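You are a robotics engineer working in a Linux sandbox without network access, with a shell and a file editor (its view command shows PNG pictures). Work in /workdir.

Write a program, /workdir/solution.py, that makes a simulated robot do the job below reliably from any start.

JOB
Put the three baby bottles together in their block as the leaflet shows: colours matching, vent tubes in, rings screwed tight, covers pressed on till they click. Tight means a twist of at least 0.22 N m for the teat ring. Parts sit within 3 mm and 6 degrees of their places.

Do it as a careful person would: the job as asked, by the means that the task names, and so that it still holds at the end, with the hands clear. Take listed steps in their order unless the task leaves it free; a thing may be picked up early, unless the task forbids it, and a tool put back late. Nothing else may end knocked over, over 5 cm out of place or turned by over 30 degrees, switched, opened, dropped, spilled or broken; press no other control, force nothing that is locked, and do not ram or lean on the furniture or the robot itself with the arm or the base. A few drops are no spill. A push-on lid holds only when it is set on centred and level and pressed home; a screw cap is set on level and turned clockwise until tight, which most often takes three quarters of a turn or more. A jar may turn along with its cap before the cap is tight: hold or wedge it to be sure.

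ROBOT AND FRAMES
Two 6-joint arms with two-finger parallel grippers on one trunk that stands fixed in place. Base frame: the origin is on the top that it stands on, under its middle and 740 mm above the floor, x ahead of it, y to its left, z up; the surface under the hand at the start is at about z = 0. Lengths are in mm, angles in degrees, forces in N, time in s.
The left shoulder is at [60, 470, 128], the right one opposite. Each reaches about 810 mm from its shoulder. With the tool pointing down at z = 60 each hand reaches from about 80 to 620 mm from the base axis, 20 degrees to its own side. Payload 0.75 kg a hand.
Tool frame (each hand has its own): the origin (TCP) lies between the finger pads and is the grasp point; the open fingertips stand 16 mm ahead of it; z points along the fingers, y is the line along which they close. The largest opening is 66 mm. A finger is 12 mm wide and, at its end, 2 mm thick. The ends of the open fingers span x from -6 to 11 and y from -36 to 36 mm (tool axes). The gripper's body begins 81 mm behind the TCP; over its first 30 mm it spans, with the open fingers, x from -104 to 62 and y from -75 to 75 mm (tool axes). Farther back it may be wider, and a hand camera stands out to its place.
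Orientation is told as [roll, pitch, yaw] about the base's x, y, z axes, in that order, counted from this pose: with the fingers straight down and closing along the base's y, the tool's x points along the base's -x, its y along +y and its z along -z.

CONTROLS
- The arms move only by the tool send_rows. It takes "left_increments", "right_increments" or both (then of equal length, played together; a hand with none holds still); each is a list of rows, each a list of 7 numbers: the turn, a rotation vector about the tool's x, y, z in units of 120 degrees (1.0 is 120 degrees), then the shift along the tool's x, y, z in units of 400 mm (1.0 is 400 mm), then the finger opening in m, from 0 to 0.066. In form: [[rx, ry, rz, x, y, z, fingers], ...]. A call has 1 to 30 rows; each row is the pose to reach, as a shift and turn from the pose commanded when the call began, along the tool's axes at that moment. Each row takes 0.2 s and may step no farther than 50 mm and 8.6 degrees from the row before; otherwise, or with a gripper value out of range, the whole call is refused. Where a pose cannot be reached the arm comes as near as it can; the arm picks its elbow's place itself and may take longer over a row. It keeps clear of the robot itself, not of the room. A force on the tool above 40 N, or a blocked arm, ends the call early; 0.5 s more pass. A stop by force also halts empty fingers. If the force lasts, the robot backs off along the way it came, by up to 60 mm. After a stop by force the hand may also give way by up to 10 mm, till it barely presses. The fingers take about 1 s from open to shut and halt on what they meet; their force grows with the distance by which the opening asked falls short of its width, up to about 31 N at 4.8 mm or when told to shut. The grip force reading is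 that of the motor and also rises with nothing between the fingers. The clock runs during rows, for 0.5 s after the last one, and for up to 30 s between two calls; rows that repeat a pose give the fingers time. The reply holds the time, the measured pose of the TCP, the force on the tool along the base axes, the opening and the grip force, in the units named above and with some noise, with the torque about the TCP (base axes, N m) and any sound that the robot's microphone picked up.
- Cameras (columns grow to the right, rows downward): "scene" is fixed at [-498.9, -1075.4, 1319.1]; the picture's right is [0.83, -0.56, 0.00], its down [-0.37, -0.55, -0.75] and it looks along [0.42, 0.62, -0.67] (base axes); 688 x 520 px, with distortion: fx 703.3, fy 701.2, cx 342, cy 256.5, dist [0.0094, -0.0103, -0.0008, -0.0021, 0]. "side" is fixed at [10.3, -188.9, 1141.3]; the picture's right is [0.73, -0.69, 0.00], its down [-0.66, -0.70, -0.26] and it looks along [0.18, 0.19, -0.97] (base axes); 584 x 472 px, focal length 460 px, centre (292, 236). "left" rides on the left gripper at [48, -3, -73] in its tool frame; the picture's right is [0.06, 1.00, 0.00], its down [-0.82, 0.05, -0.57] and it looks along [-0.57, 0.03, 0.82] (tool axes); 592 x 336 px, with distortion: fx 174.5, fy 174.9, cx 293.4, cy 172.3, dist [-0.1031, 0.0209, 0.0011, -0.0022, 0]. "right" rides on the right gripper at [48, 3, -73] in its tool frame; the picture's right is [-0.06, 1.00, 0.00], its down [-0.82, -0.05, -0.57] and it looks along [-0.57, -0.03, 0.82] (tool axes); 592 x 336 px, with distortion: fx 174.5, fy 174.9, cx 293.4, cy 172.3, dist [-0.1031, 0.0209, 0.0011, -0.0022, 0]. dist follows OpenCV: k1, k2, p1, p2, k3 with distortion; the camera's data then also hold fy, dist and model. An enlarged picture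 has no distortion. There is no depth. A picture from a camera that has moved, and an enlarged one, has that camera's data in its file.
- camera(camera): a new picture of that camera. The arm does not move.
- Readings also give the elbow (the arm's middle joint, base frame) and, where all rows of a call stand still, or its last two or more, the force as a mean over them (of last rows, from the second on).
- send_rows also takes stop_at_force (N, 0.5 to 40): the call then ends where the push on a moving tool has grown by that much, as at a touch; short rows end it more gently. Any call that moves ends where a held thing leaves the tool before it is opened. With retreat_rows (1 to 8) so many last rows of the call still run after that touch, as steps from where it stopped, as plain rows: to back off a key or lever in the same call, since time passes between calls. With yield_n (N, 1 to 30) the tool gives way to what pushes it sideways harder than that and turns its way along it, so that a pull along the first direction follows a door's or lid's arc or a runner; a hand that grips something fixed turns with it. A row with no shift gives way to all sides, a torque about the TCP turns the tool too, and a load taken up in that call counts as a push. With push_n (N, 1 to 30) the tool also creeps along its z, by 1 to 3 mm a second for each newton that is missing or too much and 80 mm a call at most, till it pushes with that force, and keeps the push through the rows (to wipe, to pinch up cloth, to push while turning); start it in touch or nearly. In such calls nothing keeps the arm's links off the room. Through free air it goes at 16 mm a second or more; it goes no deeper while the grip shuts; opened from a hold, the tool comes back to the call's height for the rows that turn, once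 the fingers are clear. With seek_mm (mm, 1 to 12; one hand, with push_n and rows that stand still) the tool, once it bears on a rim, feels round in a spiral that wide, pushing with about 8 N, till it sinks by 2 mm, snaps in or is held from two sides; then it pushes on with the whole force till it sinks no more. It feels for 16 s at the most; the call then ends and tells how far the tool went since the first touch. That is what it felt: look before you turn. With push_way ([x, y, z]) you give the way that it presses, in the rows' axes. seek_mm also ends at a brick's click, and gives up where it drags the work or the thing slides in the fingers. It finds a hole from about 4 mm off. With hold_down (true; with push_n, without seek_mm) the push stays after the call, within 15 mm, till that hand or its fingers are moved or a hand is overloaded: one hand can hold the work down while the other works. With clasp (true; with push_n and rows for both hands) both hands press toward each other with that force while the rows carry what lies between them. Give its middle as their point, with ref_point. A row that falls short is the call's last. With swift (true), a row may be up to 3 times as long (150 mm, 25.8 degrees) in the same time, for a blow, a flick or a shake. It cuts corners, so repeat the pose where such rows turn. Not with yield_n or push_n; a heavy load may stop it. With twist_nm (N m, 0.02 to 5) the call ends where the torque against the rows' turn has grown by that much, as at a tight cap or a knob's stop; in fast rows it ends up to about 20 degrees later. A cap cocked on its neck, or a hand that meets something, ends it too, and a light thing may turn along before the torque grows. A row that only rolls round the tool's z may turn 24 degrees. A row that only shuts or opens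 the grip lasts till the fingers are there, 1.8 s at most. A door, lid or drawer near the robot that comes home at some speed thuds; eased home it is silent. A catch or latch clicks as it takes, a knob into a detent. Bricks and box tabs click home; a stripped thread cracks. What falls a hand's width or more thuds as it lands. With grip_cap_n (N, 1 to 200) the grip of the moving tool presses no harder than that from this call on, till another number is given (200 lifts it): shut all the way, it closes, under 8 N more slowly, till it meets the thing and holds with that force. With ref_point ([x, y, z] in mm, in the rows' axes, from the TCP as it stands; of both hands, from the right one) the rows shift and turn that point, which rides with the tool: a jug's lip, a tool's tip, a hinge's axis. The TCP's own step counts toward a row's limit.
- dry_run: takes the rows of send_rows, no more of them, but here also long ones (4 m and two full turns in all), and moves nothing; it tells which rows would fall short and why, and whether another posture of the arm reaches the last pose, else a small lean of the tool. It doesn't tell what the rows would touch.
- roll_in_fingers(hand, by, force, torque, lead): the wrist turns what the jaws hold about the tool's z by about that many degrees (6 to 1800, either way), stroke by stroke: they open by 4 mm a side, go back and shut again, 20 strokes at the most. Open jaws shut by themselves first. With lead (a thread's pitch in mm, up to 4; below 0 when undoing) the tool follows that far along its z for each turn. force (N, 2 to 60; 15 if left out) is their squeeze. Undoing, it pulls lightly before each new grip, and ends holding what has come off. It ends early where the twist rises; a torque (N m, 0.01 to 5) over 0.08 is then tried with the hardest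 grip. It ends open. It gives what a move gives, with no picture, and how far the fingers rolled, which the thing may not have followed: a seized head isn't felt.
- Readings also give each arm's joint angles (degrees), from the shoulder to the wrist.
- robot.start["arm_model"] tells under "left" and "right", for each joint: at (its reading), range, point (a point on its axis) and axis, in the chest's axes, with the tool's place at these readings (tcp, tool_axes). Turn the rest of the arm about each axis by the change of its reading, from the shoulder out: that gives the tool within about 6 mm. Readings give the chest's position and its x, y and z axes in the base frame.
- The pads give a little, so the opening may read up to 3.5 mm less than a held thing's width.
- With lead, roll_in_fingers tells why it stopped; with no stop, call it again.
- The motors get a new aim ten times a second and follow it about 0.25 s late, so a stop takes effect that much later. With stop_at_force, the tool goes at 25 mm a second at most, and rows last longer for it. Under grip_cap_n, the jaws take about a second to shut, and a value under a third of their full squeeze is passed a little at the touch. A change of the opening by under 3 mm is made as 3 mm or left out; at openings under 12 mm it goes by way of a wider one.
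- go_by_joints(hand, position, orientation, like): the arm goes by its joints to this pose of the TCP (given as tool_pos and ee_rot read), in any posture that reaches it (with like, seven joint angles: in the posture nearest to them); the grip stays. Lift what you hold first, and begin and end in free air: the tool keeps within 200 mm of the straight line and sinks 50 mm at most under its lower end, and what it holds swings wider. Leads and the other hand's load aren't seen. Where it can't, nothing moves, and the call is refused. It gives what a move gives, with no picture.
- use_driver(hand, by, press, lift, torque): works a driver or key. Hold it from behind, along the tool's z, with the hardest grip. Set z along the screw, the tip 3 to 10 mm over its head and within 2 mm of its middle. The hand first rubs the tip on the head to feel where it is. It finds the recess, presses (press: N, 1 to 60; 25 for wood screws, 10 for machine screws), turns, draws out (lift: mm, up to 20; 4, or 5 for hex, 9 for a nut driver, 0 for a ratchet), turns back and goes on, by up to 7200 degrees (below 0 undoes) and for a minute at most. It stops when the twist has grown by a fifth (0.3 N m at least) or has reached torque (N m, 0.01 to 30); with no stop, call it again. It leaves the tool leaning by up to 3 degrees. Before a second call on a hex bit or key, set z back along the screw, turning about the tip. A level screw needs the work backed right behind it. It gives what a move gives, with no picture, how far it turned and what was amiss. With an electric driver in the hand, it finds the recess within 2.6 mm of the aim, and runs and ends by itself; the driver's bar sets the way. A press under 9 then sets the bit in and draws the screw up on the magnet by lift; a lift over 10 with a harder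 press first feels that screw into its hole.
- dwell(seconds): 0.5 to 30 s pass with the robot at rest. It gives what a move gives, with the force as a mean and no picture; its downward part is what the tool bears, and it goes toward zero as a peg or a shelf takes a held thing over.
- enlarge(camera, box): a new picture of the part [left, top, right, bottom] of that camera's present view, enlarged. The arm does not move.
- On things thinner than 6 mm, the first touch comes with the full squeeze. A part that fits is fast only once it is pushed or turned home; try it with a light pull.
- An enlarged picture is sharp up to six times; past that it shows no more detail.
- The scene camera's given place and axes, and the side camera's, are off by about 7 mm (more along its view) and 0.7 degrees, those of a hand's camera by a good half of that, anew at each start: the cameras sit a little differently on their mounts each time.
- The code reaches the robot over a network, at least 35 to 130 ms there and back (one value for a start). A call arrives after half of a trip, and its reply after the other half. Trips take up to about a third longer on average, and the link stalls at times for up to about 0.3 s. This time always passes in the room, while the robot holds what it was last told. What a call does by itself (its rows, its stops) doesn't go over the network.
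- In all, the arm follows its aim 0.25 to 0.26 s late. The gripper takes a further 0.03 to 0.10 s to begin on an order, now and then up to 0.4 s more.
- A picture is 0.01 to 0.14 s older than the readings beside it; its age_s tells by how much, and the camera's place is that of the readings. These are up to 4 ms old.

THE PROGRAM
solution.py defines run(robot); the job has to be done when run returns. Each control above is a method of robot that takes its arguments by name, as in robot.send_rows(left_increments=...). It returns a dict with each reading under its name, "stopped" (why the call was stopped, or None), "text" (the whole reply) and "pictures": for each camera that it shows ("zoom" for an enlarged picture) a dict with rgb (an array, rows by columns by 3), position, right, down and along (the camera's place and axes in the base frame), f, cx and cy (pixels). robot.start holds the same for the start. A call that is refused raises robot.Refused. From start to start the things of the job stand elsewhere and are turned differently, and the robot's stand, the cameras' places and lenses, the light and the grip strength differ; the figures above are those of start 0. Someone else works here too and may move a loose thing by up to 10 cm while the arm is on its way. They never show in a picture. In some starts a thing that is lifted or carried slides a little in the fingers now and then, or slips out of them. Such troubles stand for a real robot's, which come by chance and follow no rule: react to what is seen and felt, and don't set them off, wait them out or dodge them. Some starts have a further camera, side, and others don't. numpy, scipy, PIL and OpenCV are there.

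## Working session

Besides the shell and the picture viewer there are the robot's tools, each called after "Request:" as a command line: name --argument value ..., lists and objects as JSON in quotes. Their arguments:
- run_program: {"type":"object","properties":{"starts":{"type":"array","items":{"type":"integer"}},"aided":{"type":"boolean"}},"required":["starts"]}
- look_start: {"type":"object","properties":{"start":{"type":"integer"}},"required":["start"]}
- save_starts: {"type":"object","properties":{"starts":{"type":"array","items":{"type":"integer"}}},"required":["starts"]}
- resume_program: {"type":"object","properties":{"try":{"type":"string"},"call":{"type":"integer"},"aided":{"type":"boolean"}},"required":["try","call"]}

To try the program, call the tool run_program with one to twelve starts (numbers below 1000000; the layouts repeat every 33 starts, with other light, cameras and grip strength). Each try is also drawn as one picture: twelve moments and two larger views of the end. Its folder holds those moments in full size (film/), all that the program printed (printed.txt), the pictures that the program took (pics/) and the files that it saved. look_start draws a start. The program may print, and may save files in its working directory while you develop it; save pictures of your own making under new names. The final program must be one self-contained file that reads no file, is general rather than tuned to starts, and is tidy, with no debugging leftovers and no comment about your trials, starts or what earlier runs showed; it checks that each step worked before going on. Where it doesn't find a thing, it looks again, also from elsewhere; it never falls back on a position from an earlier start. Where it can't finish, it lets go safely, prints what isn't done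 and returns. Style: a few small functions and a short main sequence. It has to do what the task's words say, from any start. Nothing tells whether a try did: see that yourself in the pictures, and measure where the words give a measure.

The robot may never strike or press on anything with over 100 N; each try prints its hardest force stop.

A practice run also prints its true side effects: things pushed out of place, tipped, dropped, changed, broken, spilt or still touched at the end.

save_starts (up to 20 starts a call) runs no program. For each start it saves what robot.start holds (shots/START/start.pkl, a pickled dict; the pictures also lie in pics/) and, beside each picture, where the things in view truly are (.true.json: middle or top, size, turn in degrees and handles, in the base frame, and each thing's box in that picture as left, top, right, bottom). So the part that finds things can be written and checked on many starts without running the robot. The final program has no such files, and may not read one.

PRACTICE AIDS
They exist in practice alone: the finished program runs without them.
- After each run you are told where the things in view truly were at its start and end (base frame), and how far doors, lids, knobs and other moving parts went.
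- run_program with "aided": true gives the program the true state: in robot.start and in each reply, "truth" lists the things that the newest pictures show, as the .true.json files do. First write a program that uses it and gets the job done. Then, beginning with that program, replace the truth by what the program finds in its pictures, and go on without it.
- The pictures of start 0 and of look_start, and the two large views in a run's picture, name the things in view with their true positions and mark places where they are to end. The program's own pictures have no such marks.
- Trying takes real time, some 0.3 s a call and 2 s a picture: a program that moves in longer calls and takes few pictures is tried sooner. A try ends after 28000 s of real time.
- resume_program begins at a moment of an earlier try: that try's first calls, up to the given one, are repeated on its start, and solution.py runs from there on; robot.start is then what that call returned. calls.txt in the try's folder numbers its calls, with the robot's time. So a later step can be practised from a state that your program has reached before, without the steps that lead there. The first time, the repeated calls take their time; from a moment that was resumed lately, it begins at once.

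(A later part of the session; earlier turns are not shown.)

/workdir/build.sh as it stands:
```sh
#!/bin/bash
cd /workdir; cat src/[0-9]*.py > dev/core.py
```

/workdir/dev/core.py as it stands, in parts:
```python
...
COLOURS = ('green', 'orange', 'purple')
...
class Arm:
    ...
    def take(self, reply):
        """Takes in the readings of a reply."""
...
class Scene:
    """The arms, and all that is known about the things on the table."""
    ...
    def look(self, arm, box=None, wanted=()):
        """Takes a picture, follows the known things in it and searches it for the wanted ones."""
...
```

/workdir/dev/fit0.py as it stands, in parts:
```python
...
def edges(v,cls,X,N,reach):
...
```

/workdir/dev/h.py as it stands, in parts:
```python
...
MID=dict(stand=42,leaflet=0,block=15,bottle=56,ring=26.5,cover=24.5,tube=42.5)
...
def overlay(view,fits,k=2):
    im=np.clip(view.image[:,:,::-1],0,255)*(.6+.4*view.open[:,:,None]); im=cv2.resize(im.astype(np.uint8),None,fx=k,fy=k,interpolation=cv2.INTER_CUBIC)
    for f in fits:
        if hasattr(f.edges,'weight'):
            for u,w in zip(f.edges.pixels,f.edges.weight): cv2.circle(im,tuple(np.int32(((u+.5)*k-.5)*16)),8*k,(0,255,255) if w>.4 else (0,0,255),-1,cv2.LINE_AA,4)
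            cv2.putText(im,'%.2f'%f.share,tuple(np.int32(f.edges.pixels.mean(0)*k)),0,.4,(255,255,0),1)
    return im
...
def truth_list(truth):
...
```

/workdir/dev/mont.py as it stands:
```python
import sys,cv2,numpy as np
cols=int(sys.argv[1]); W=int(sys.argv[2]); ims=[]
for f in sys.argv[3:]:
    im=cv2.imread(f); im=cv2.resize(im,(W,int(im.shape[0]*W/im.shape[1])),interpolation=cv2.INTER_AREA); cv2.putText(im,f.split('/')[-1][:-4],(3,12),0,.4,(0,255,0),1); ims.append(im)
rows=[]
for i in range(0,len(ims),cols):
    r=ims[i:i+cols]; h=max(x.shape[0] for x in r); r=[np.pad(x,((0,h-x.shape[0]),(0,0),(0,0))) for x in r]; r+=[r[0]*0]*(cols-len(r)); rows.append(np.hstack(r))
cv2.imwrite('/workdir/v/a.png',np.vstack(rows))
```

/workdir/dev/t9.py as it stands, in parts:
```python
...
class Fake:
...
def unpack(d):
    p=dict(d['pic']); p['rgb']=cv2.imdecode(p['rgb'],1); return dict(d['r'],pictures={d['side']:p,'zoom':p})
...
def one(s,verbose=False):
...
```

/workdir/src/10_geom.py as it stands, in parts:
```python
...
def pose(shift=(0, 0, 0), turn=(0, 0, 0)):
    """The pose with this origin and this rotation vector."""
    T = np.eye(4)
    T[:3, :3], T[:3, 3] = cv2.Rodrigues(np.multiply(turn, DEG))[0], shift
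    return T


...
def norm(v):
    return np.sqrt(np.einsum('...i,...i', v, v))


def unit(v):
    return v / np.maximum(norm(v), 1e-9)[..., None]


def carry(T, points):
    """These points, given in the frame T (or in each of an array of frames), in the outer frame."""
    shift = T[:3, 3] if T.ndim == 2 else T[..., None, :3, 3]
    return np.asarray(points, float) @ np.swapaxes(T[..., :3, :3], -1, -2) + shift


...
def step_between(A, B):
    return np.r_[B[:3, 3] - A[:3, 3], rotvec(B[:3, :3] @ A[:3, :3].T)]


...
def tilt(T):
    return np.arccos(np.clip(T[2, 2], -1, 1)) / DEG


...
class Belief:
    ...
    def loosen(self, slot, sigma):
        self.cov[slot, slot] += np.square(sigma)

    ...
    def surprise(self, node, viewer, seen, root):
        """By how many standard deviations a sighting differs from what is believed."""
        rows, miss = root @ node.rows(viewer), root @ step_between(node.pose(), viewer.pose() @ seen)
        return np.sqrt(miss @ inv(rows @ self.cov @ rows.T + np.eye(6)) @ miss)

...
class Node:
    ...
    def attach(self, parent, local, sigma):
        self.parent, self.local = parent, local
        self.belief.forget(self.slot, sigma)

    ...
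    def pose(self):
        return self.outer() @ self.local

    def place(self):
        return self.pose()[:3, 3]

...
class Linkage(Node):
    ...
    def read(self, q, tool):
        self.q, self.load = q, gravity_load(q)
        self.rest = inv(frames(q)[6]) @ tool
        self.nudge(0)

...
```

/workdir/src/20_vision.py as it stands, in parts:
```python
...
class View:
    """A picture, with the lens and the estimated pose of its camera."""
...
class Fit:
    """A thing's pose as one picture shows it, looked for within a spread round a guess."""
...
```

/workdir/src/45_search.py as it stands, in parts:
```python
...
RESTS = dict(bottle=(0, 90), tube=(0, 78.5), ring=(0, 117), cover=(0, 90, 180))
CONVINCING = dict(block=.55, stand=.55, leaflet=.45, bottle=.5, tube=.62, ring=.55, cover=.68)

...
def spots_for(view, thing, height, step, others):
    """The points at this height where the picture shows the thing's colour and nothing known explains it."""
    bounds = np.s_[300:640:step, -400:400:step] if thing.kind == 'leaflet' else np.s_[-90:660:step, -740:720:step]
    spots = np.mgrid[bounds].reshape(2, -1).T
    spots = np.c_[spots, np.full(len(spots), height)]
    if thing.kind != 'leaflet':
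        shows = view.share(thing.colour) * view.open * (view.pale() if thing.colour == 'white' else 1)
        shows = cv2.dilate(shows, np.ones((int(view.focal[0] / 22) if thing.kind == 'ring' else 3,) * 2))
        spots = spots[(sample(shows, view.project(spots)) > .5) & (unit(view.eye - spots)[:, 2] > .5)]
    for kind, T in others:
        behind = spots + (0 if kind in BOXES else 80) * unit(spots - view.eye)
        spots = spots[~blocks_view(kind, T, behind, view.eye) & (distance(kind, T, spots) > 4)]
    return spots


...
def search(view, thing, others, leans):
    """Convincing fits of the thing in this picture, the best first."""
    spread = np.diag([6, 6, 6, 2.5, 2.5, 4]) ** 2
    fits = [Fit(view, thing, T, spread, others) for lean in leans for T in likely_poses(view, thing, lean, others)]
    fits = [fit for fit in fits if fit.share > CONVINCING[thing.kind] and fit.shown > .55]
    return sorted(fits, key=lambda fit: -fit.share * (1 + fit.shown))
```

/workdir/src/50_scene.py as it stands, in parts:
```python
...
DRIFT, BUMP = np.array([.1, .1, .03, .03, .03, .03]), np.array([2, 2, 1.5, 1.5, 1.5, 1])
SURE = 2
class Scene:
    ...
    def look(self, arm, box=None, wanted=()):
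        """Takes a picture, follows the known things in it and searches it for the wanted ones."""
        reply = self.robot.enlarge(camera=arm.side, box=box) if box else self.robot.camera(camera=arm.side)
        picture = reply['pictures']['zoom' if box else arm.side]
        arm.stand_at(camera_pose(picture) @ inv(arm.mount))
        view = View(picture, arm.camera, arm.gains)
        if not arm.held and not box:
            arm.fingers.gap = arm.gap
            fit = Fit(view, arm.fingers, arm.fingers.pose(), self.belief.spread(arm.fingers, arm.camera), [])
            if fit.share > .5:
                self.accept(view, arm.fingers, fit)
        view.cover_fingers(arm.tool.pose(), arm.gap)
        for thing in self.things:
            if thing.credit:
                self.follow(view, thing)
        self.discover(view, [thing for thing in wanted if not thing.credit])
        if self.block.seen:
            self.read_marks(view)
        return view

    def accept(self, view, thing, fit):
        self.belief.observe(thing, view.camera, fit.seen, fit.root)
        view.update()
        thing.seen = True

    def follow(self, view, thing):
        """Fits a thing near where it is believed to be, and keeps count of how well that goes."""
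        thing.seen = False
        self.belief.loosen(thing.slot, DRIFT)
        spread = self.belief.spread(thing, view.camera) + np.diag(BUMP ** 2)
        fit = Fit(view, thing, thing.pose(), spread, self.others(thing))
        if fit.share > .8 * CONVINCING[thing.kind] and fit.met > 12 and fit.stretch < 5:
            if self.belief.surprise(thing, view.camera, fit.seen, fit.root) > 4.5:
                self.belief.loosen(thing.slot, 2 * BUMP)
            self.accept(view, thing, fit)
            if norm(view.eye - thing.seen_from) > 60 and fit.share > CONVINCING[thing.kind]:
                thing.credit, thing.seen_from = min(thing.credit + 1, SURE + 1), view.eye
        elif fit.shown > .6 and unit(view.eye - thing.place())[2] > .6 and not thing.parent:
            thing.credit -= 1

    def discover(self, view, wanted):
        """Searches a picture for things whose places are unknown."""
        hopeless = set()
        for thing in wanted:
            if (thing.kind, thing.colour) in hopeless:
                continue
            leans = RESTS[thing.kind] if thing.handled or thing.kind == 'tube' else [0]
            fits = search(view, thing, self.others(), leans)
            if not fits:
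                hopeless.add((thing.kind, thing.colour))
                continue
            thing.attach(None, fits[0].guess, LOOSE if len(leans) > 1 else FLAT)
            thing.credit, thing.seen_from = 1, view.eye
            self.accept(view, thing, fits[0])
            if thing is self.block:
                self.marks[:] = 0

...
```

```bash
cd /workdir/dev; cat > cal3.py <<'E'
from t9 import *
def truth_pose(k,c,t):
    if k=='leaflet': return pose(c,(0,0,t['yaw']))
    if t['tilt']==0: return pose(np.r_[c[:2],c[2]-MID[k] if c[2]-MID[k]>2 else 0],(0,0,t['yaw']))
    return None
def calib(s):
    st,data=pickle.load(open(sorted(glob.glob(f'/workdir/runs/*_start{s}/data.pkl'))[-1],'rb')); R=Fake(st); S=Scene(R); TL=truth_list(st['truth'])
    free=list(S.things); P=[]
    for k,col,c,t in TL:
        th=[x for x in free if x.kind==k and col in(None,x.colour)][0]; free.remove(th); T=truth_pose(k,c,t)
        if T is not None: th.attach(None,T,[.5,.5,.2,.1,.1,.5] if k!='leaflet' else [5,5,1,1,1,1]); P.append((th,T))
    views=[]
    for rep in(0,1):
        for n,d in enumerate(data):
            for th,T in P: th.credit=3
            a=S.arms[d['side']=='right']
            if d['box'] is None: a.take(d['r0'])
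            R.next=unpack(d); v=S.look(a,d['box'])
            if rep: views.append((v.T,v.open>0))
    drift=[norm(th.place()-T[:3,3]) for th,T in P]
    pickle.dump(dict(views=[(T,np.packbits(o)) for T,o in views],things=[(th.kind,th.colour,th.pose()) for th,T in P],gains=[a.gains for a in S.arms]),open(f'/workdir/v/cal{s}.pkl','wb'))
    return s,np.round(drift,0),[a.gains*100 for a in S.arms]
def load(s):
    st,data=pickle.load(open(sorted(glob.glob(f'/workdir/runs/*_start{s}/data.pkl'))[-1],'rb')); C=pickle.load(open(f'/workdir/v/cal{s}.pkl','rb'))
    def view(n):
        d=data[n]; T,o=C['views'][n]; v=View(unpack(d)['pictures']['zoom'],type('N',(),dict(pose=lambda x:T))(),C['gains'][d['side']=='right']); v.open=np.unpackbits(o).reshape(v.open.shape).astype(np.float32); return v
    return st,view,[(type('T',(),dict(kind=k,colour=c))(),T) for k,c,T in C['things']]
if __name__=='__main__':
    from multiprocessing import Pool
    cv2.setNumThreads(1)
    for r in Pool(2).imap(calib,[int(x) for x in sys.argv[1:]]): print(*r,flush=True)
E
cat > t10.py <<'E'
from cal3 import *
s=int(sys.argv[1]); st,view,TH=load(s); out=[]
for n in map(int,sys.argv[2:]):
    v=view(n); fits=[Fit(v,t,T,np.diag([2,2,2,1,1,1.])**2,[(o.kind,U) for o,U in TH if o is not t]) for t,T in TH]
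    f='/workdir/v/s%d_%d.png'%(s,n); cv2.imwrite(f,overlay(v,fits)); print(f,end=' ')
E
export OMP_NUM_THREADS=1 OPENBLAS_NUM_THREADS=1; python3 cal3.py 0 1 2 3 4 5 6 7 8 9 10; python3 mont.py 2 900 $(python3 t10.py 0 6 7 9 24; python3 t10.py 8 9 21)
```

```text
0 [2. 1. 2. 3. 2. 2. 1. 1. 5. 1. 3. 1. 2. 6.] [array([107.1, 100. ,  93.1], dtype=float32), array([108.7, 100. ,  94.4], dtype=float32)]
1 [1. 3. 1. 4. 0. 2. 1. 1. 1. 1. 1. 1. 3.] [array([ 97.7, 100. , 110.7], dtype=float32), array([ 99.6, 100. , 109.2], dtype=float32)]
2 [1. 2. 3. 2. 5. 0. 2. 2. 2. 1. 2. 2. 7. 3.] [array([ 98.3, 100. , 106.6], dtype=float32), array([103.3, 100. , 102.4], dtype=float32)]
3 [3. 2. 4. 1. 2. 8. 2. 1. 2. 0. 1. 0. 6. 5.] [array([ 97. , 100. , 106.1], dtype=float32), array([ 98.9, 100. , 105.9], dtype=float32)]
4 [2. 2. 2. 5. 1. 3. 1. 1. 1. 1. 7. 1. 2. 6.] [array([101.7, 100. , 101.5], dtype=float32), array([ 98.7, 100. , 103.5], dtype=float32)]
5 [5. 0. 2. 2. 0. 6. 1. 1. 1. 0. 1. 0. 2. 6.] [array([ 96.4, 100. , 108.3], dtype=float32), array([ 99.5, 100. , 105.3], dtype=float32)]
6 [4. 2. 1. 4. 1. 6. 5. 1. 1. 1. 1. 1. 6. 2.] [array([ 91.3, 100. , 113.1], dtype=float32), array([ 93.9, 100. , 107.3], dtype=float32)]
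7 [1. 1. 2. 2. 1. 2. 4. 1. 1. 1. 6. 1. 4. 5.] [array([100.4, 100. , 104. ], dtype=float32), array([ 95.3, 100. , 105.2], dtype=float32)]
8 [4. 2. 4. 6. 2. 3. 8. 4. 5. 3. 5. 3. 2. 8.] [array([103.8, 100. , 104.7], dtype=float32), array([ 95.5, 100. , 110.3], dtype=float32)]
9 [4. 3. 1. 2. 1. 3. 1. 1. 1. 2. 3. 1. 1. 5.] [array([ 95.6, 100. , 108.3], dtype=float32), array([100.2, 100. , 106. ], dtype=float32)]
10 [1. 8. 1. 3. 0. 1. 1. 1. 1. 0. 1. 1. 6. 1.] [array([ 97. , 100. , 111.5], dtype=float32), array([100.3, 100. , 110.4], dtype=float32)]
```

View /workdir/v/a.png

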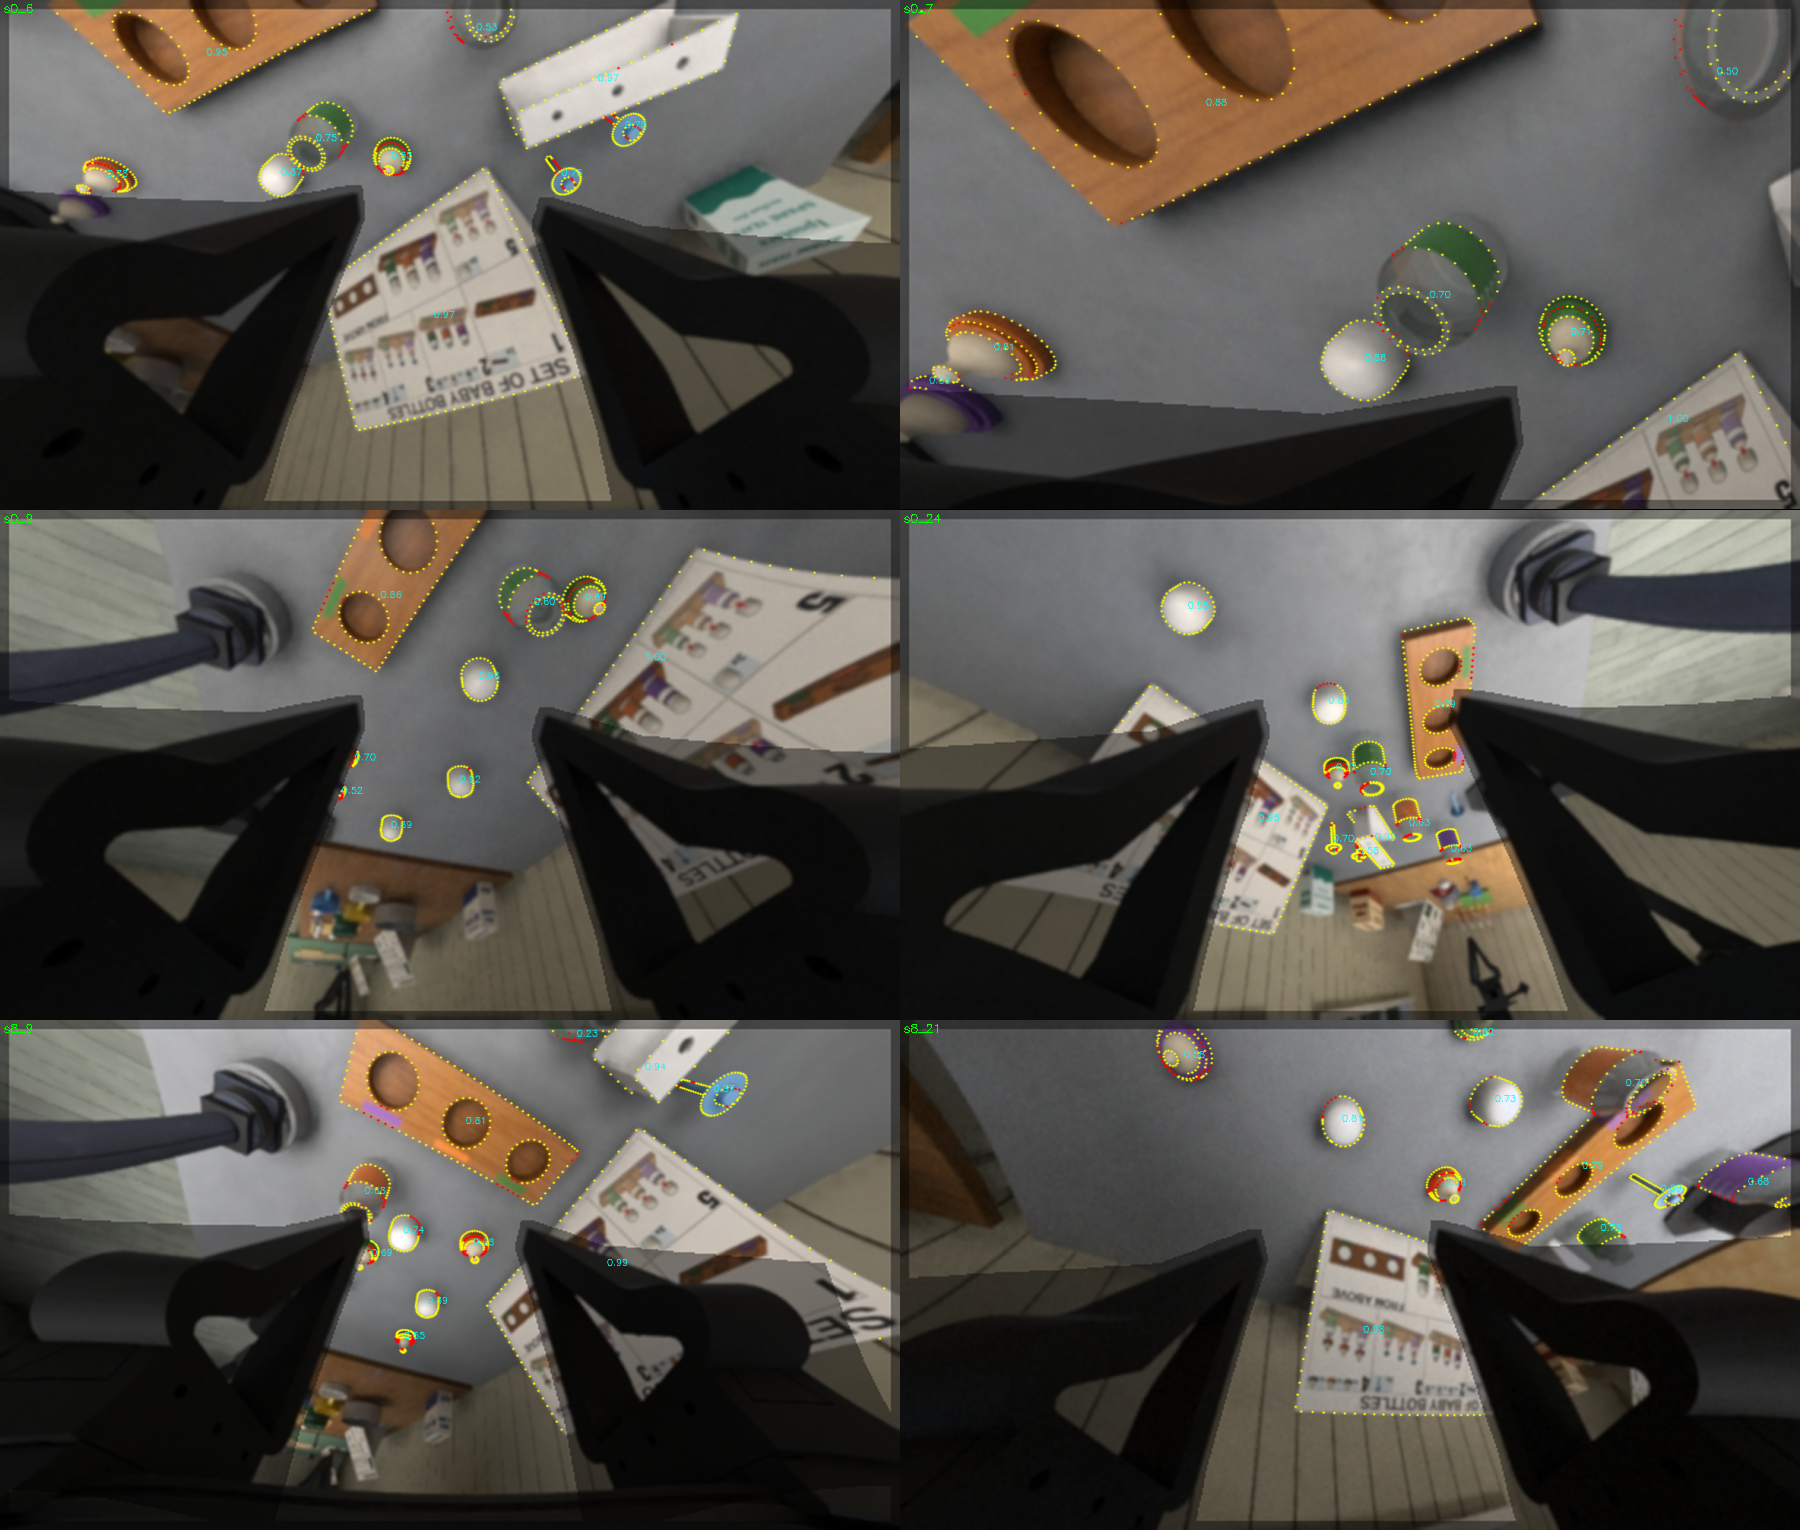

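```bash
cd /workdir; python3 - <<'E'
p='src/45_search.py'; s=open(p).read()
s=s.replace("if thing.kind == 'ring' else 3","if thing.colour in COLOURS else 3").replace("view.focal[0] / 22","view.focal[0] / 14")
open(p,'w').write(s)
E
./build.sh; cd dev; cat > t11.py <<'E'
from cal3 import *
for k in core.CONVINCING: core.CONVINCING[k]=.35
def ev(s):
    st,view,TH=load(s); TL=truth_list(st['truth']); rec=[]
    for n in range(0,60):
        v=view(n); done=set()
        for t,T in TH+[(type('T',(),dict(kind='tube',colour='blue'))(),None)]:
            if (t.kind,t.colour) in done: continue
            done.add((t.kind,t.colour)); rank=['block','stand','leaflet','bottle','ring','tube','cover']
            others=[(o.kind,U) for o,U in TH if rank.index(o.kind)<rank.index(t.kind) and n%2]
            fits=search(v,t,others,(0,78.5) if t.kind=='tube' else [0]); cands=[u for u in TL if u[0]==t.kind and u[1] in(None,t.colour)]
            hit=set()
            for f in fits:
                c=carry(f.guess,(0,0,MID[t.kind])); j=int(np.argmin([norm(u[2]-c) for u in cands])); u=cands[j]; ok=norm(u[2]-c)<25 and abs(tilt(f.guess)-u[3]['tilt'])<25
                if ok and j in hit: continue
                near=norm(u[2]-c)<110
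                if ok: hit.add(j)
                rec.append((s,n,t.kind,t.colour,ok,f.share,f.shown,f.met,near and j in hit,f.edges.scale,f.stretch,c))
    return rec
if __name__=='__main__':
    from multiprocessing import Pool
    cv2.setNumThreads(1)
    R=sum(Pool(2).map(ev,range(11)),[]); pickle.dump(R,open('/workdir/v/rec.pkl','wb'))
    for k in ['block','stand','leaflet','bottle','ring','tube','cover']:
        for name,sel in(('true',lambda r:r[4]),('false',lambda r:not r[4] and not r[8]),('shadow',lambda r:not r[4] and r[8])):
            x=[r[5] for r in R if r[2]==k and sel(r)]; print('%8s %6s'%(k,name),np.histogram(x,np.arange(.35,1.01,.05))[0])
E
export OMP_NUM_THREADS=1 OPENBLAS_NUM_THREADS=1; time python3 t11.py
```

```text
   block   true [ 0  0  0  1  2  1  6 18 50 67 43 22  2]
   block  false [24  9 24 19  9  4  6  5  8 14  4  0  0]
   block shadow [105  81  83  74  38  19  21  26  28  19  11   1   0]
   stand   true [ 1  0  0  0  0  0  1  2  4  8 12 39 48]
   stand  false [232 234 185 102  37  20  13   5   2   1   0   1   4]
   stand shadow [ 6 10 12 17 16 16 29 38 13 10  3  2  0]
 leaflet   true [ 0  0  0  0  0  0  0  0  1  1  3 12 41]
 leaflet  false [34 31 24 26 22 20 11  4  5  4  4  2 15]
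 leaflet shadow [ 0  2  4 12 13 27 18 16 16 10  8 14  6]
  bottle   true [ 0  0  2  4 11 24 28 50 89 57 19  1  0]
  bottle  false [152 114  67  47  27  21   3   1   0   1   0   0   0]
  bottle shadow [5 2 2 1 0 2 0 0 0 0 0 0 0]
    ring   true [  1   0   3   6  24  38 100 110 120  48  13   9   1]
    ring  false [110  47  40  34   4   0   3   5   4   5   1   0   0]
    ring shadow [0 3 0 0 1 0 2 2 3 3 1 0 0]
    tube   true [  3   4   4   8   9  12  22  23  66 103  92  90  30]
    tube  false [17  4  9  8  3  3  3  7  7  3  2  0  0]
    tube shadow [144 105  80  53  31  17  26  38  15  31  25  19   0]
   cover   true [  0   0   2   1   7   9  19  24  42  59  56  60 187]
   cover  false [234 167 105  49  28  12   0   0   1   2   3   2   0]
   cover shadow [10  7  2  2  1  1  3  1  3  4  2  2  3]
real	5m29.401s
user	10m10.085s
sys	0m1.356s
```

```bash
cd /workdir/dev; python3 - <<'E'
from h import *
R=pickle.load(open('/workdir/v/rec.pkl','rb'))
thr=dict(block=.68,stand=.75,leaflet=.8,bottle=.58,ring=.6,tube=.68,cover=.68)
for k in thr:
    L=[r for r in R if r[2]==k and not r[4] and not r[8] and r[5]>thr[k]]
    print(k,len(L),' '.join('%d/%d:%.2f,%.2f%s'%(r[0],r[1],r[5],r[6],np.int32(r[11][:2])) for r in L[:13]))
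    print('   true shown',np.histogram([r[6] for r in R if r[2]==k and r[4] and r[5]>thr[k]],np.arange(.55,1.06,.1))[0],'false',np.histogram([r[6] for r in L],np.arange(.55,1.06,.1))[0],'stretch true',np.percentile([r[10] for r in R if r[2]==k and r[4] and r[5]>thr[k]],[50,90,99]),'false',np.percentile([r[10] for r in L],[10,50,90]))
E
```

```text
block 34 0/9:0.86,0.57[158 116] 0/51:0.75,1.00[166 108] 1/12:0.69,1.00[ 262 -132] 1/15:0.82,0.70[ 326 -124] 1/21:0.80,0.93[ 262 -132] 1/54:0.78,1.00[ 326 -140] 1/57:0.79,0.74[ 262 -132] 2/6:0.85,0.78[182 -52] 2/39:0.83,0.93[182 -52] 3/27:0.76,1.00[ 214 -140] 4/27:0.81,0.87[214 -68] 5/6:0.90,1.00[278 124] 5/9:0.81,0.94[286  52]
   true shown [24 31 40 53 56] false [ 3  5  2  8 16] stretch true [1.8 3.3 4.3] false [3.5 4.8 6. ]
stand 8 1/36:0.99,1.00[374 260] 2/48:0.76,0.55[ 566 -324] 3/36:0.80,0.59[606 276] 4/6:0.98,1.00[374 228] 4/33:0.93,0.78[406 196] 7/24:0.81,0.57[486  76] 8/8:0.99,1.00[334 316] 9/6:0.97,0.97[374 228]
   true shown [ 8 12 19 20 52] false [3 0 1 0 4] stretch true [1.4 3.4 5.4] false [1.6 3.7 5.4]
leaflet 25 0/27:0.90,0.57[500 128] 2/33:0.96,1.00[ 468 -192] 2/33:0.83,1.00[ 492 -336] 2/33:0.80,1.00[ 484 -280] 2/54:0.98,0.70[ 460 -184] 3/21:0.82,0.69[628 128] 3/27:0.85,0.57[524 160] 3/27:0.81,0.60[524 192] 3/33:0.96,1.00[516 112] 4/45:0.96,0.99[508 -40] 4/54:0.97,0.72[508 -48] 5/21:0.99,0.59[524  32] 5/33:0.98,1.00[516  24]
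   true shown [20 13  4  5 15] false [ 6  4  1  0 14] stretch true [2.1 3.  3.3] false [2.8 4.3 5.3]
bottle 39 0/27:0.75,1.00[146   0] 0/54:0.65,1.00[310 380] 0/54:0.64,1.00[562  -4] 0/54:0.61,1.00[566 -40] 1/9:0.62,0.57[ 558 -200] 1/23:0.83,0.89[174 188] 1/54:0.64,1.00[ 562 -144] 2/45:0.61,1.00[ 286 -324] 3/54:0.67,1.00[570   0] 3/54:0.59,1.00[566 -36] 3/54:0.59,1.00[562 -84] 3/54:0.59,1.00[566 -52] 3/57:0.61,1.00[ 222 -148]
   true shown [ 22  14  12   8 217] false [ 4  0  0  1 34] stretch true [1.2 2.4 3.1] false [2.2 3.8 4.6]
ring 18 3/0:0.74,1.00[402  48] 3/1:0.86,0.68[406  48] 3/27:0.69,1.00[402   4] 3/33:0.76,1.00[418  56] 4/39:0.83,1.00[ 438 -376] 4/41:0.84,1.00[ 438 -380] 6/55:0.82,1.00[ 282 -552] 7/39:0.75,1.00[ 462 -408] 8/9:0.67,1.00[ 354 -408] 8/15:0.77,1.00[358 -96] 8/15:0.72,1.00[ 350 -112] 8/17:0.77,1.00[358 -96] 8/17:0.73,1.00[ 342 -120]
   true shown [ 24  16  21  11 367] false [ 0  1  0  0 17] stretch true [1.2 2.3 3.3] false [1.8 2.7 3.5]
tube 20 1/0:0.75,1.00[418  76] 1/12:0.77,1.00[311  29] 1/27:0.79,1.00[307  74] 1/27:0.79,1.00[312  88] 1/27:0.68,1.00[343 159] 1/42:0.72,0.87[442  85] 2/54:0.81,0.81[335 454] 3/27:0.74,1.00[348 122] 4/12:0.83,1.00[399 -70] 6/12:0.73,1.00[343  26] 6/21:0.72,0.61[199 227] 6/27:0.80,1.00[331  86] 6/27:0.80,1.00[340 104]
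   true shown [ 18  20  24  21 333] false [ 2  0  2  2 14] stretch true [1.2 2.5 4.5] false [1.9 2.7 3.9]
cover 8 1/41:0.85,1.00[ 426 -324] 4/39:0.84,1.00[ 366 -356] 4/40:0.76,1.00[266 132] 6/49:0.86,1.00[ 178 -548] 7/40:0.81,1.00[286  60] 9/17:0.91,1.00[ 338 -160] 9/40:0.88,0.82[310  76] 10/45:0.93,1.00[ 478 -328]
   true shown [ 22  11  24   6 376] false [0 0 1 0 7] stretch true [0.7 2.6 3.1] false [0.9 3.5 4.1]
```

```bash
cd /workdir; python3 - <<'E'
p='src/45_search.py'; s=open(p).read()
s=s.replace("dict(block=.55, stand=.55, leaflet=.45, bottle=.5, tube=.62, ring=.55, cover=.68)","dict(block=.7, stand=.82, leaflet=.85, bottle=.62, tube=.7, ring=.62, cover=.72)")
s=s.replace("""    fits = [fit for fit in fits if fit.share > CONVINCING[thing.kind] and fit.shown > .55]
    return sorted(fits, key=lambda fit: -fit.share * (1 + fit.shown))""","""    fits = [fit for fit in fits if fit.share > CONVINCING[thing.kind] and fit.shown > .68 and fit.stretch < 4.5]
    return max(fits, key=lambda fit: fit.share * (2 + fit.shown) - fit.stretch / 20, default=None)""")
s=s.replace("Convincing fits of the thing in this picture, the best first.","The best convincing fit of the thing in this picture, if there is one.")
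open(p,'w').write(s)
p='src/50_scene.py'; s=open(p).read()
s=s.replace("""            fits = search(view, thing, self.others(), leans)
            if not fits:""","""            fit = search(view, thing, self.others(), leans)
            if not fit:""").replace("fits[0]","fit")
s=s.replace("""        for thing in self.things:
            if thing.credit:
                self.follow(view, thing)
""","""        known = [thing for thing in self.things if thing.credit]
        if np.trace(self.belief.spread(arm.camera)[3:, 3:]) > 1.5:
            known.sort(key=lambda thing: -self.fit(view, thing).worth(thing))
        for thing in known:
            self.follow(view, thing)
""")
a=s.index("    def follow(self"); b=s.index("    def discover")
s=s[:a]+'''    def fit(self, view, thing):
        spread = self.belief.spread(thing, view.camera) + np.diag(BUMP ** 2)
        return Fit(view, thing, thing.pose(), spread, self.others(thing))

    def follow(self, view, thing):
        """Fits a thing near where it is believed to be, and keeps count of how well that goes."""
        thing.seen = False
        self.belief.loosen(thing.slot, DRIFT)
        fit = self.fit(view, thing)
        enough = CONVINCING[thing.kind] * (.75 if thing.credit >= SURE else .92)
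        if fit.share > enough and fit.met > 12 and fit.stretch < 5:
            if self.belief.surprise(thing, view.camera, fit.seen, fit.root) > 4.5:
                self.belief.loosen(thing.slot, 2 * BUMP)
            self.accept(view, thing, fit)
            if norm(view.eye - thing.seen_from) > 60 and fit.shown > .6:
                thing.credit, thing.seen_from = min(thing.credit + 1, SURE + 1), view.eye
        elif fit.shown > .6 and unit(view.eye - thing.place())[2] > .6 and not thing.parent:
            thing.credit -= 1

'''+s[b:]
open(p,'w').write(s)
p='src/20_vision.py'; s=open(p).read()
s+='''
    def worth(self, thing):
        """How much this fit can be trusted to tell where the camera is."""
        return (self.share - CONVINCING[thing.kind] + .15) * self.met * self.edges.scale if self.met else -99
'''
open(p,'w').write(s)
E
./build.sh; cd dev; export OMP_NUM_THREADS=1 OPENBLAS_NUM_THREADS=1; python3 t9.py 0 1 2 3 4 5 6 7 8 9 10
```

```text
0 t14 332333331333333 done 51 err [8 5 8 4 4 5 3 3 3 4 4 4 4 5 3] marks [ 91   0   0   0   0 100] 39-bottle 51-cover
1 t17 331333333333331 done 33 err [  4   5 171   5   5  11   4   4   4   5   4   5   4   5   3] marks [ 0 99  0  0 75  0] 21+leaflet[515 -53]
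2 t19 333330133333121 done 57 err [13 10 12  9  9  9  9  9 10 10 10  9  9  9] marks [152   0   0   0   0 127] 38-tube 47-cover 51-ring 57-ring
3 t25 330303333333333 done 45 err [ 6  8 10 11  6  8  5  6  5  6  5  6  5] marks [ 49   0   0   0   0 142] 
4 t24 330333333333302 done 45 err [3 1 2 1 1 4 5 4 1 4 3 3 5] marks [127   0   0   0   0 126] 24-tube
5 t13 331330233333333 done 36 err [2 1 5 1 3 2 3 3 1 1 1 2 1 1] marks [97  0  0  0  0 95] 
6 t26 332112133212221 done None err [ 6  1  8  3  2  6  8  6 11 12  8 11  7 11  6] marks [  0 152   0   0 125   0] 7-block
7 t16 333032113333333 done 45 err [2 5 7 5 4 1 1 1 4 2 4 2 4 1] marks [97  0  0  0  0 96] 
8 t29 330030233333331 done None err [2 5 5 3 2 2 4 2 3 2 5 3] marks [118   0   0   0   0 162] 6-bottle 45-cover 57-cover
9 t19 331332333333302 done 36 err [ 3  1  4  2  2  2  4 11  4  1  3  1  3  3] marks [  0 120   0   0  99   0] 24-tube
10 t22 131032212232323 done 45 err [37 24 25 20 19 22 14 16 17 17 17 19 20 19] marks [30  0  0  0  0 27] 3-tube 9-bottle 15-cover 15-cover 18-ring 18-cover 24-block 24-tube 24-tube 25-block 39-bottle 39-ring 40-bottle 41-ring
```

```bash
cd /workdir/dev; cat > t12.py <<'E'
from t9 import *
s=int(sys.argv[1]); want=list(map(int,sys.argv[2:]))
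st,data=pickle.load(open(sorted(glob.glob(f'/workdir/runs/*_start{s}/data.pkl'))[-1],'rb')); R=Fake(st); S=Scene(R); TL=truth_list(st['truth']); C=pickle.load(open(f'/workdir/v/cal{s}.pkl','rb'))
fits=[]; acc=Scene.accept; fit0=Scene.fit
def accept(self,view,t,f):
    sp=self.belief.surprise(t,view.camera,f.seen,f.root); acc(self,view,t,f); fits.append(f); txt.append('%s %.2f/%.1f/%.1f'%(t.kind[:3],f.share,f.stretch,sp))
Scene.accept=accept
for n,d in enumerate(data[:max(want)+1]):
    a=S.arms[d['side']=='right']; fits.clear(); txt=[]
    if d['box'] is None: a.take(d['r0'])
    R.next=unpack(d); v=S.look(a,d['box'],S.things)
    print(n,''.join(str(t.credit) for t in S.things),step_between(C['views'][n][0],v.T),np.sqrt(np.diag(S.belief.spread(a.camera)))[[0,3,5]],' '.join(txt),file=sys.stderr)
    if n in want: f='/workdir/v/s%d_%d.png'%(s,n); cv2.imwrite(f,overlay(v,fits)); print(f,end=' ')
E
export OMP_NUM_THREADS=1 OPENBLAS_NUM_THREADS=1; python3 mont.py 2 800 $(python3 t12.py 10 0 3 6 9); python3 - <<'E'
from h import *
R=pickle.load(open('/workdir/v/rec.pkl','rb'))
for k in('bottle','ring'):
  for c in COLOURS: x=[r[5] for r in R if r[2]==k and r[3]==c and r[4]]; print(k,c,len(x),np.percentile(x,[10,50,90])*100)
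E
```

```text
bottle green 81 [66.6 76.8 83.2]
bottle orange 117 [63.7 75.7 83.7]
bottle purple 87 [59.3 76.7 85.3]
ring green 155 [62.1 74.2 81.5]
ring orange 162 [68.9 75.8 85.8]
ring purple 156 [58.5 68.2 78.2]0 010001000100000 [ 2.6  0.9  3.9  0.3 -0.5  0.5] [6.2 0.5 2. ] fin 0.98/1.5/1.7 sta 0.96/1.7/1.8 bot 0.69/2.7/4.8 tub 0.89/0.9/0.4
1 010001000101000 [ 3.   0.5  3.6  0.1  0.  -0.1] [6.1 0.3 1.9] tub 0.78/0.5/1.4 sta 0.92/2.6/2.1 bot 0.65/1.3/2.9 tub 0.75/2.3/1.1
2 010001000101000 [ 3.1  0.5  3.5  0.1  0.1 -0.1] [6.1 0.3 1.9] bot 0.60/0.2/1.2
3 020001000100000 [5.2 2.9 3.6 0.1 0.4 0.7] [4.6 0.3 0.8] fin 0.93/0.6/1.1 sta 0.96/1.0/2.5 bot 0.74/0.6/2.0
4 020001000100000 [ 5.1  2.8  3.3 -0.   0.6  0.8] [4.4 0.3 0.8] sta 0.97/0.3/1.4 bot 0.88/0.3/1.0
5 020001000100000 [ 5.3  2.8  3.1 -0.   0.6  0.8] [4.4 0.3 0.8] bot 0.88/0.3/0.9
6 130011000201010 [ 8.2  4.1  2.9 -0.1  0.3  0.4] [4.3 0.1 0.7] fin 0.95/0.1/0.2 sta 0.99/1.0/1.8 tub 0.85/1.8/1.1 blo 0.81/1.6/2.1 bot 0.76/1.9/5.0 tub 0.93/0.8/0.7 tub 0.75/1.4/1.9
7 130011000201010 [ 7.3  4.1  2.8 -0.1  0.2  0.4] [4.3 0.1 0.7] blo 0.86/0.8/2.0 sta 0.98/1.0/2.8 bot 0.86/0.8/2.4 tub 0.86/1.4/2.8 tub 0.83/0.3/0.7 tub 0.79/1.8/3.5
8 130011000201010 [ 7.6  4.1  2.7 -0.1  0.3  0.3] [4.3 0.1 0.7] sta 0.99/0.7/3.1 tub 0.84/1.1/2.2
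9 230001100212121 [ 9.5  3.6  2.7 -0.2  0.2  0.4] [4.8 0.1 0.7] fin 0.98/0.4/0.8 blo 0.78/1.8/4.1 sta 0.86/0.9/2.9 tub 0.99/0.4/1.4 tub 0.71/2.6/4.5 rin 0.63/0.9/1.9 cov 0.89/1.0/2.0 cov 0.84/0.3/1.0 cov 0.85/0.9/2.3
```

View /workdir/v/a.png

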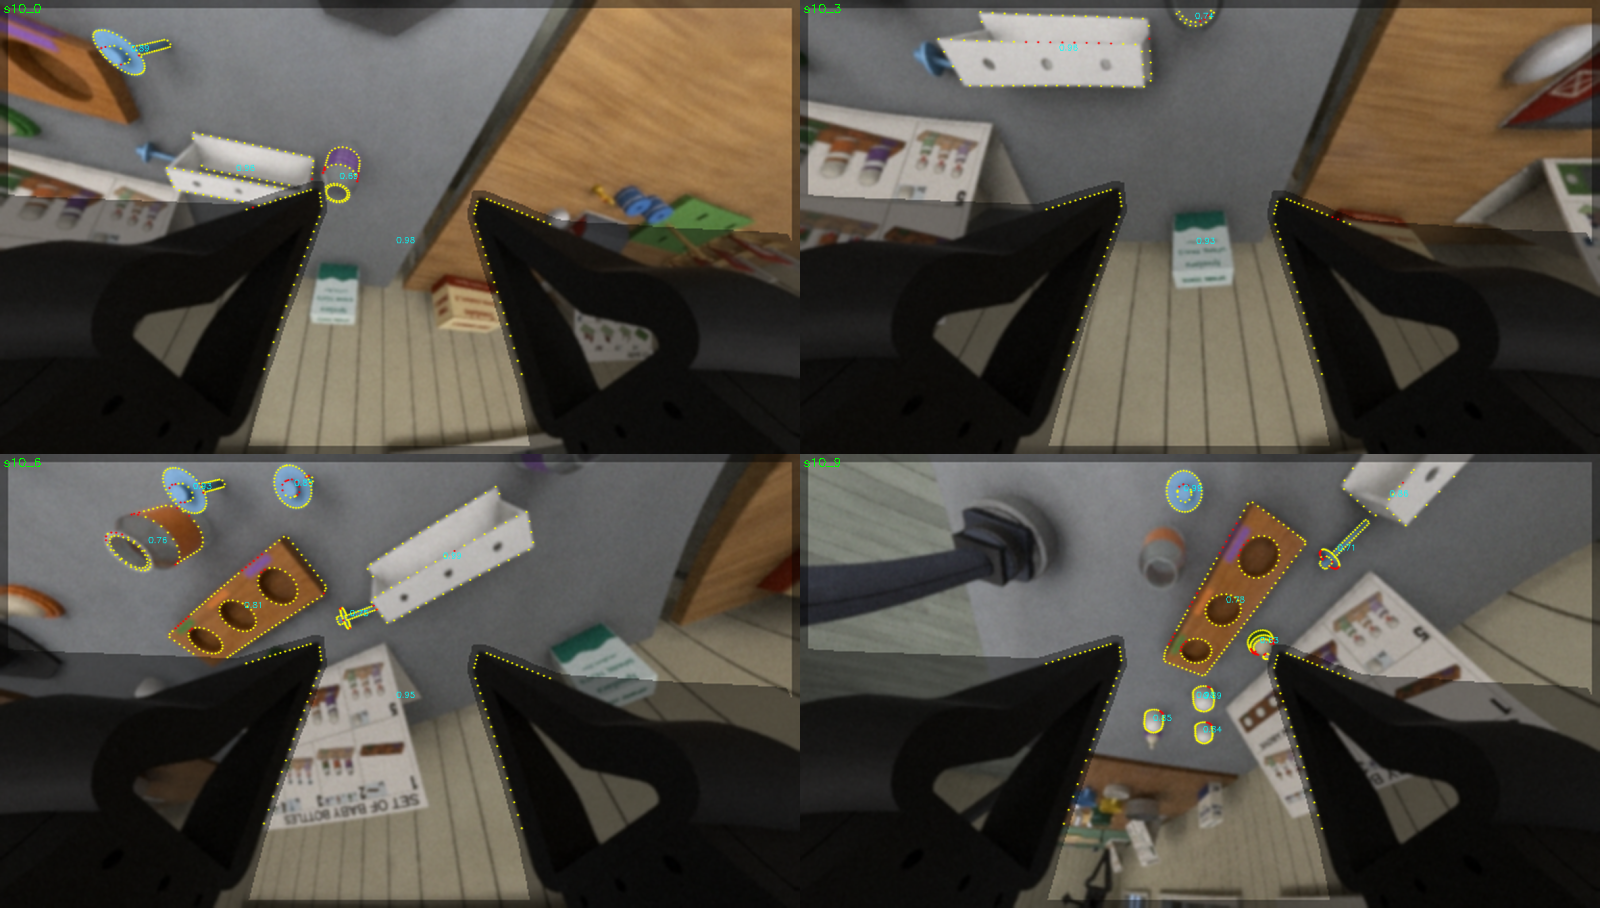

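```bash
cd /workdir/dev; cat > t13.py <<'E'
from cal3 import *
def ev(s):
    st,view,TH=load(s); rec=[]
    for n in range(60):
        v=view(n)
        for t,T in TH:
            f=Fit(v,t,T,np.diag([2,2,2,1.5,1.5,1.])**2,[(o.kind,U) for o,U in TH if o is not t])
            if not f.met or f.shown<.6: continue
            c=carry(T,(0,0,MIDDLE[t.kind])); ray=unit(c-v.eye); d=norm(c-v.eye); miss=f.root@step_between(T,v.T@f.seen)
            if ray[2]>-.5: continue
            # depth-only estimate with lateral free
            B=np.zeros((6,3)); B[:3,0]=ray; B[:3,1]=unit(np.cross(ray,[1,0,.1])); B[:3,2]=np.cross(ray,B[:3,1]); J=f.root@B; x=np.linalg.lstsq(J,miss,rcond=None)[0]; sd=np.sqrt(np.diag(inv(J.T@J+1e-9*np.eye(3))))
            rec.append((t.kind,f.edges.scale,x[0]/d*100,sd[0]/d*100,norm(miss),f.share,-ray[2],norm(miss-J@x)))
    return rec
if __name__=='__main__':
    from multiprocessing import Pool
    cv2.setNumThreads(1)
    R=sum(Pool(2).map(ev,range(11)),[])
    for k in MIDDLE:
        for lo,hi in((0,.45),(.45,.65),(.65,1),(1,9)):
            X=np.array([r[1:] for r in R if r[0]==k and lo<r[1]<=hi])
            if len(X)>5: print('%8s scale %.2f n%4d depth%% med %.1f mad %.1f claimed %.1f chi %.1f/%.1f rest %.1f share %s'%(k,lo,len(X),np.median(X[:,1]),1.48*np.median(np.abs(X[:,1]-np.median(X[:,1]))),np.median(X[:,2]),*np.percentile(X[:,3],[50,90]),np.median(X[:,6]),np.percentile(X[:,4],[3,10,50])*100))
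E
export OMP_NUM_THREADS=1 OPENBLAS_NUM_THREADS=1; python3 t13.py
```

```text
   block scale 0.00 n  45 depth% med 0.1 mad 0.5 claimed 0.3 chi 4.9/9.6 rest 3.5 share [70.2 73.4 79.7]
   block scale 0.45 n  57 depth% med -0.1 mad 0.5 claimed 0.2 chi 6.2/13.0 rest 3.4 share [71.3 76.5 82.7]
   block scale 0.65 n  48 depth% med -0.2 mad 0.4 claimed 0.2 chi 7.6/17.8 rest 4.8 share [71.8 73.8 80.8]
   block scale 1.00 n  44 depth% med -0.1 mad 0.4 claimed 0.2 chi 12.2/21.4 rest 6.0 share [68.9 75.8 85.9]
   stand scale 0.00 n  25 depth% med 0.8 mad 0.7 claimed 0.6 chi 4.1/12.6 rest 2.6 share [88.4 90.  94.2]
   stand scale 0.45 n  37 depth% med 0.8 mad 1.1 claimed 0.5 chi 4.0/14.6 rest 2.5 share [85.7 90.5 95.8]
   stand scale 0.65 n  37 depth% med 0.4 mad 1.2 claimed 0.4 chi 9.8/18.4 rest 4.3 share [92.6 92.9 96.6]
   stand scale 1.00 n  44 depth% med 0.5 mad 1.0 claimed 0.3 chi 8.2/24.5 rest 4.5 share [89.6 93.5 96.5]
 leaflet scale 0.00 n  32 depth% med -0.5 mad 0.8 claimed 0.5 chi 4.9/11.4 rest 3.4 share [91.9 94.9 97.2]
  bottle scale 0.00 n  37 depth% med 2.1 mad 1.5 claimed 1.1 chi 6.1/12.4 rest 3.6 share [50.3 56.9 67.6]
  bottle scale 0.45 n  71 depth% med 0.3 mad 1.8 claimed 0.9 chi 7.3/20.6 rest 4.5 share [55.3 58.9 72.2]
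  bottle scale 0.65 n  98 depth% med 0.1 mad 1.3 claimed 0.7 chi 6.9/29.9 rest 3.0 share [50.2 57.6 73.5]
  bottle scale 1.00 n 141 depth% med -0.3 mad 1.1 claimed 0.6 chi 8.7/41.1 rest 3.8 share [56.8 65.  75.7]
    tube scale 0.00 n  42 depth% med 1.4 mad 1.0 claimed 2.2 chi 2.4/6.1 rest 1.3 share [67.5 70.  84.6]
    tube scale 0.45 n  68 depth% med 0.1 mad 1.3 claimed 2.1 chi 2.9/9.3 rest 1.7 share [69.8 75.5 85.8]
    tube scale 0.65 n 111 depth% med -0.1 mad 1.2 claimed 1.4 chi 3.0/10.3 rest 1.6 share [71.7 78.5 87.4]
    tube scale 1.00 n  81 depth% med 0.1 mad 1.2 claimed 1.2 chi 3.4/17.5 rest 1.8 share [74.3 76.2 85.4]
    ring scale 0.00 n  89 depth% med -0.1 mad 3.5 claimed 1.8 chi 2.9/6.7 rest 1.4 share [49.  56.4 66.8]
    ring scale 0.45 n 114 depth% med -3.5 mad 1.7 claimed 1.4 chi 4.9/10.5 rest 2.6 share [51.4 58.2 70.6]
    ring scale 0.65 n 147 depth% med -0.8 mad 0.9 claimed 1.0 chi 3.6/10.8 rest 1.3 share [60.  65.1 74.3]
    ring scale 1.00 n 112 depth% med -0.4 mad 1.0 claimed 0.8 chi 4.5/15.9 rest 1.8 share [60.5 64.2 74.3]
   cover scale 0.00 n  86 depth% med 1.6 mad 0.8 claimed 3.1 chi 1.5/2.6 rest 0.6 share [58.6 63.9 84.9]
   cover scale 0.45 n 120 depth% med 1.8 mad 0.8 claimed 2.5 chi 1.4/2.3 rest 0.6 share [58.9 70.  90.9]
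   cover scale 0.65 n 142 depth% med 0.9 mad 0.4 claimed 1.8 chi 1.3/2.3 rest 0.4 share [69.3 74.3 90.7]
   cover scale 1.00 n 114 depth% med 0.6 mad 0.3 claimed 1.5 chi 1.5/3.0 rest 0.5 share [68.9 78.6 95. ]
```

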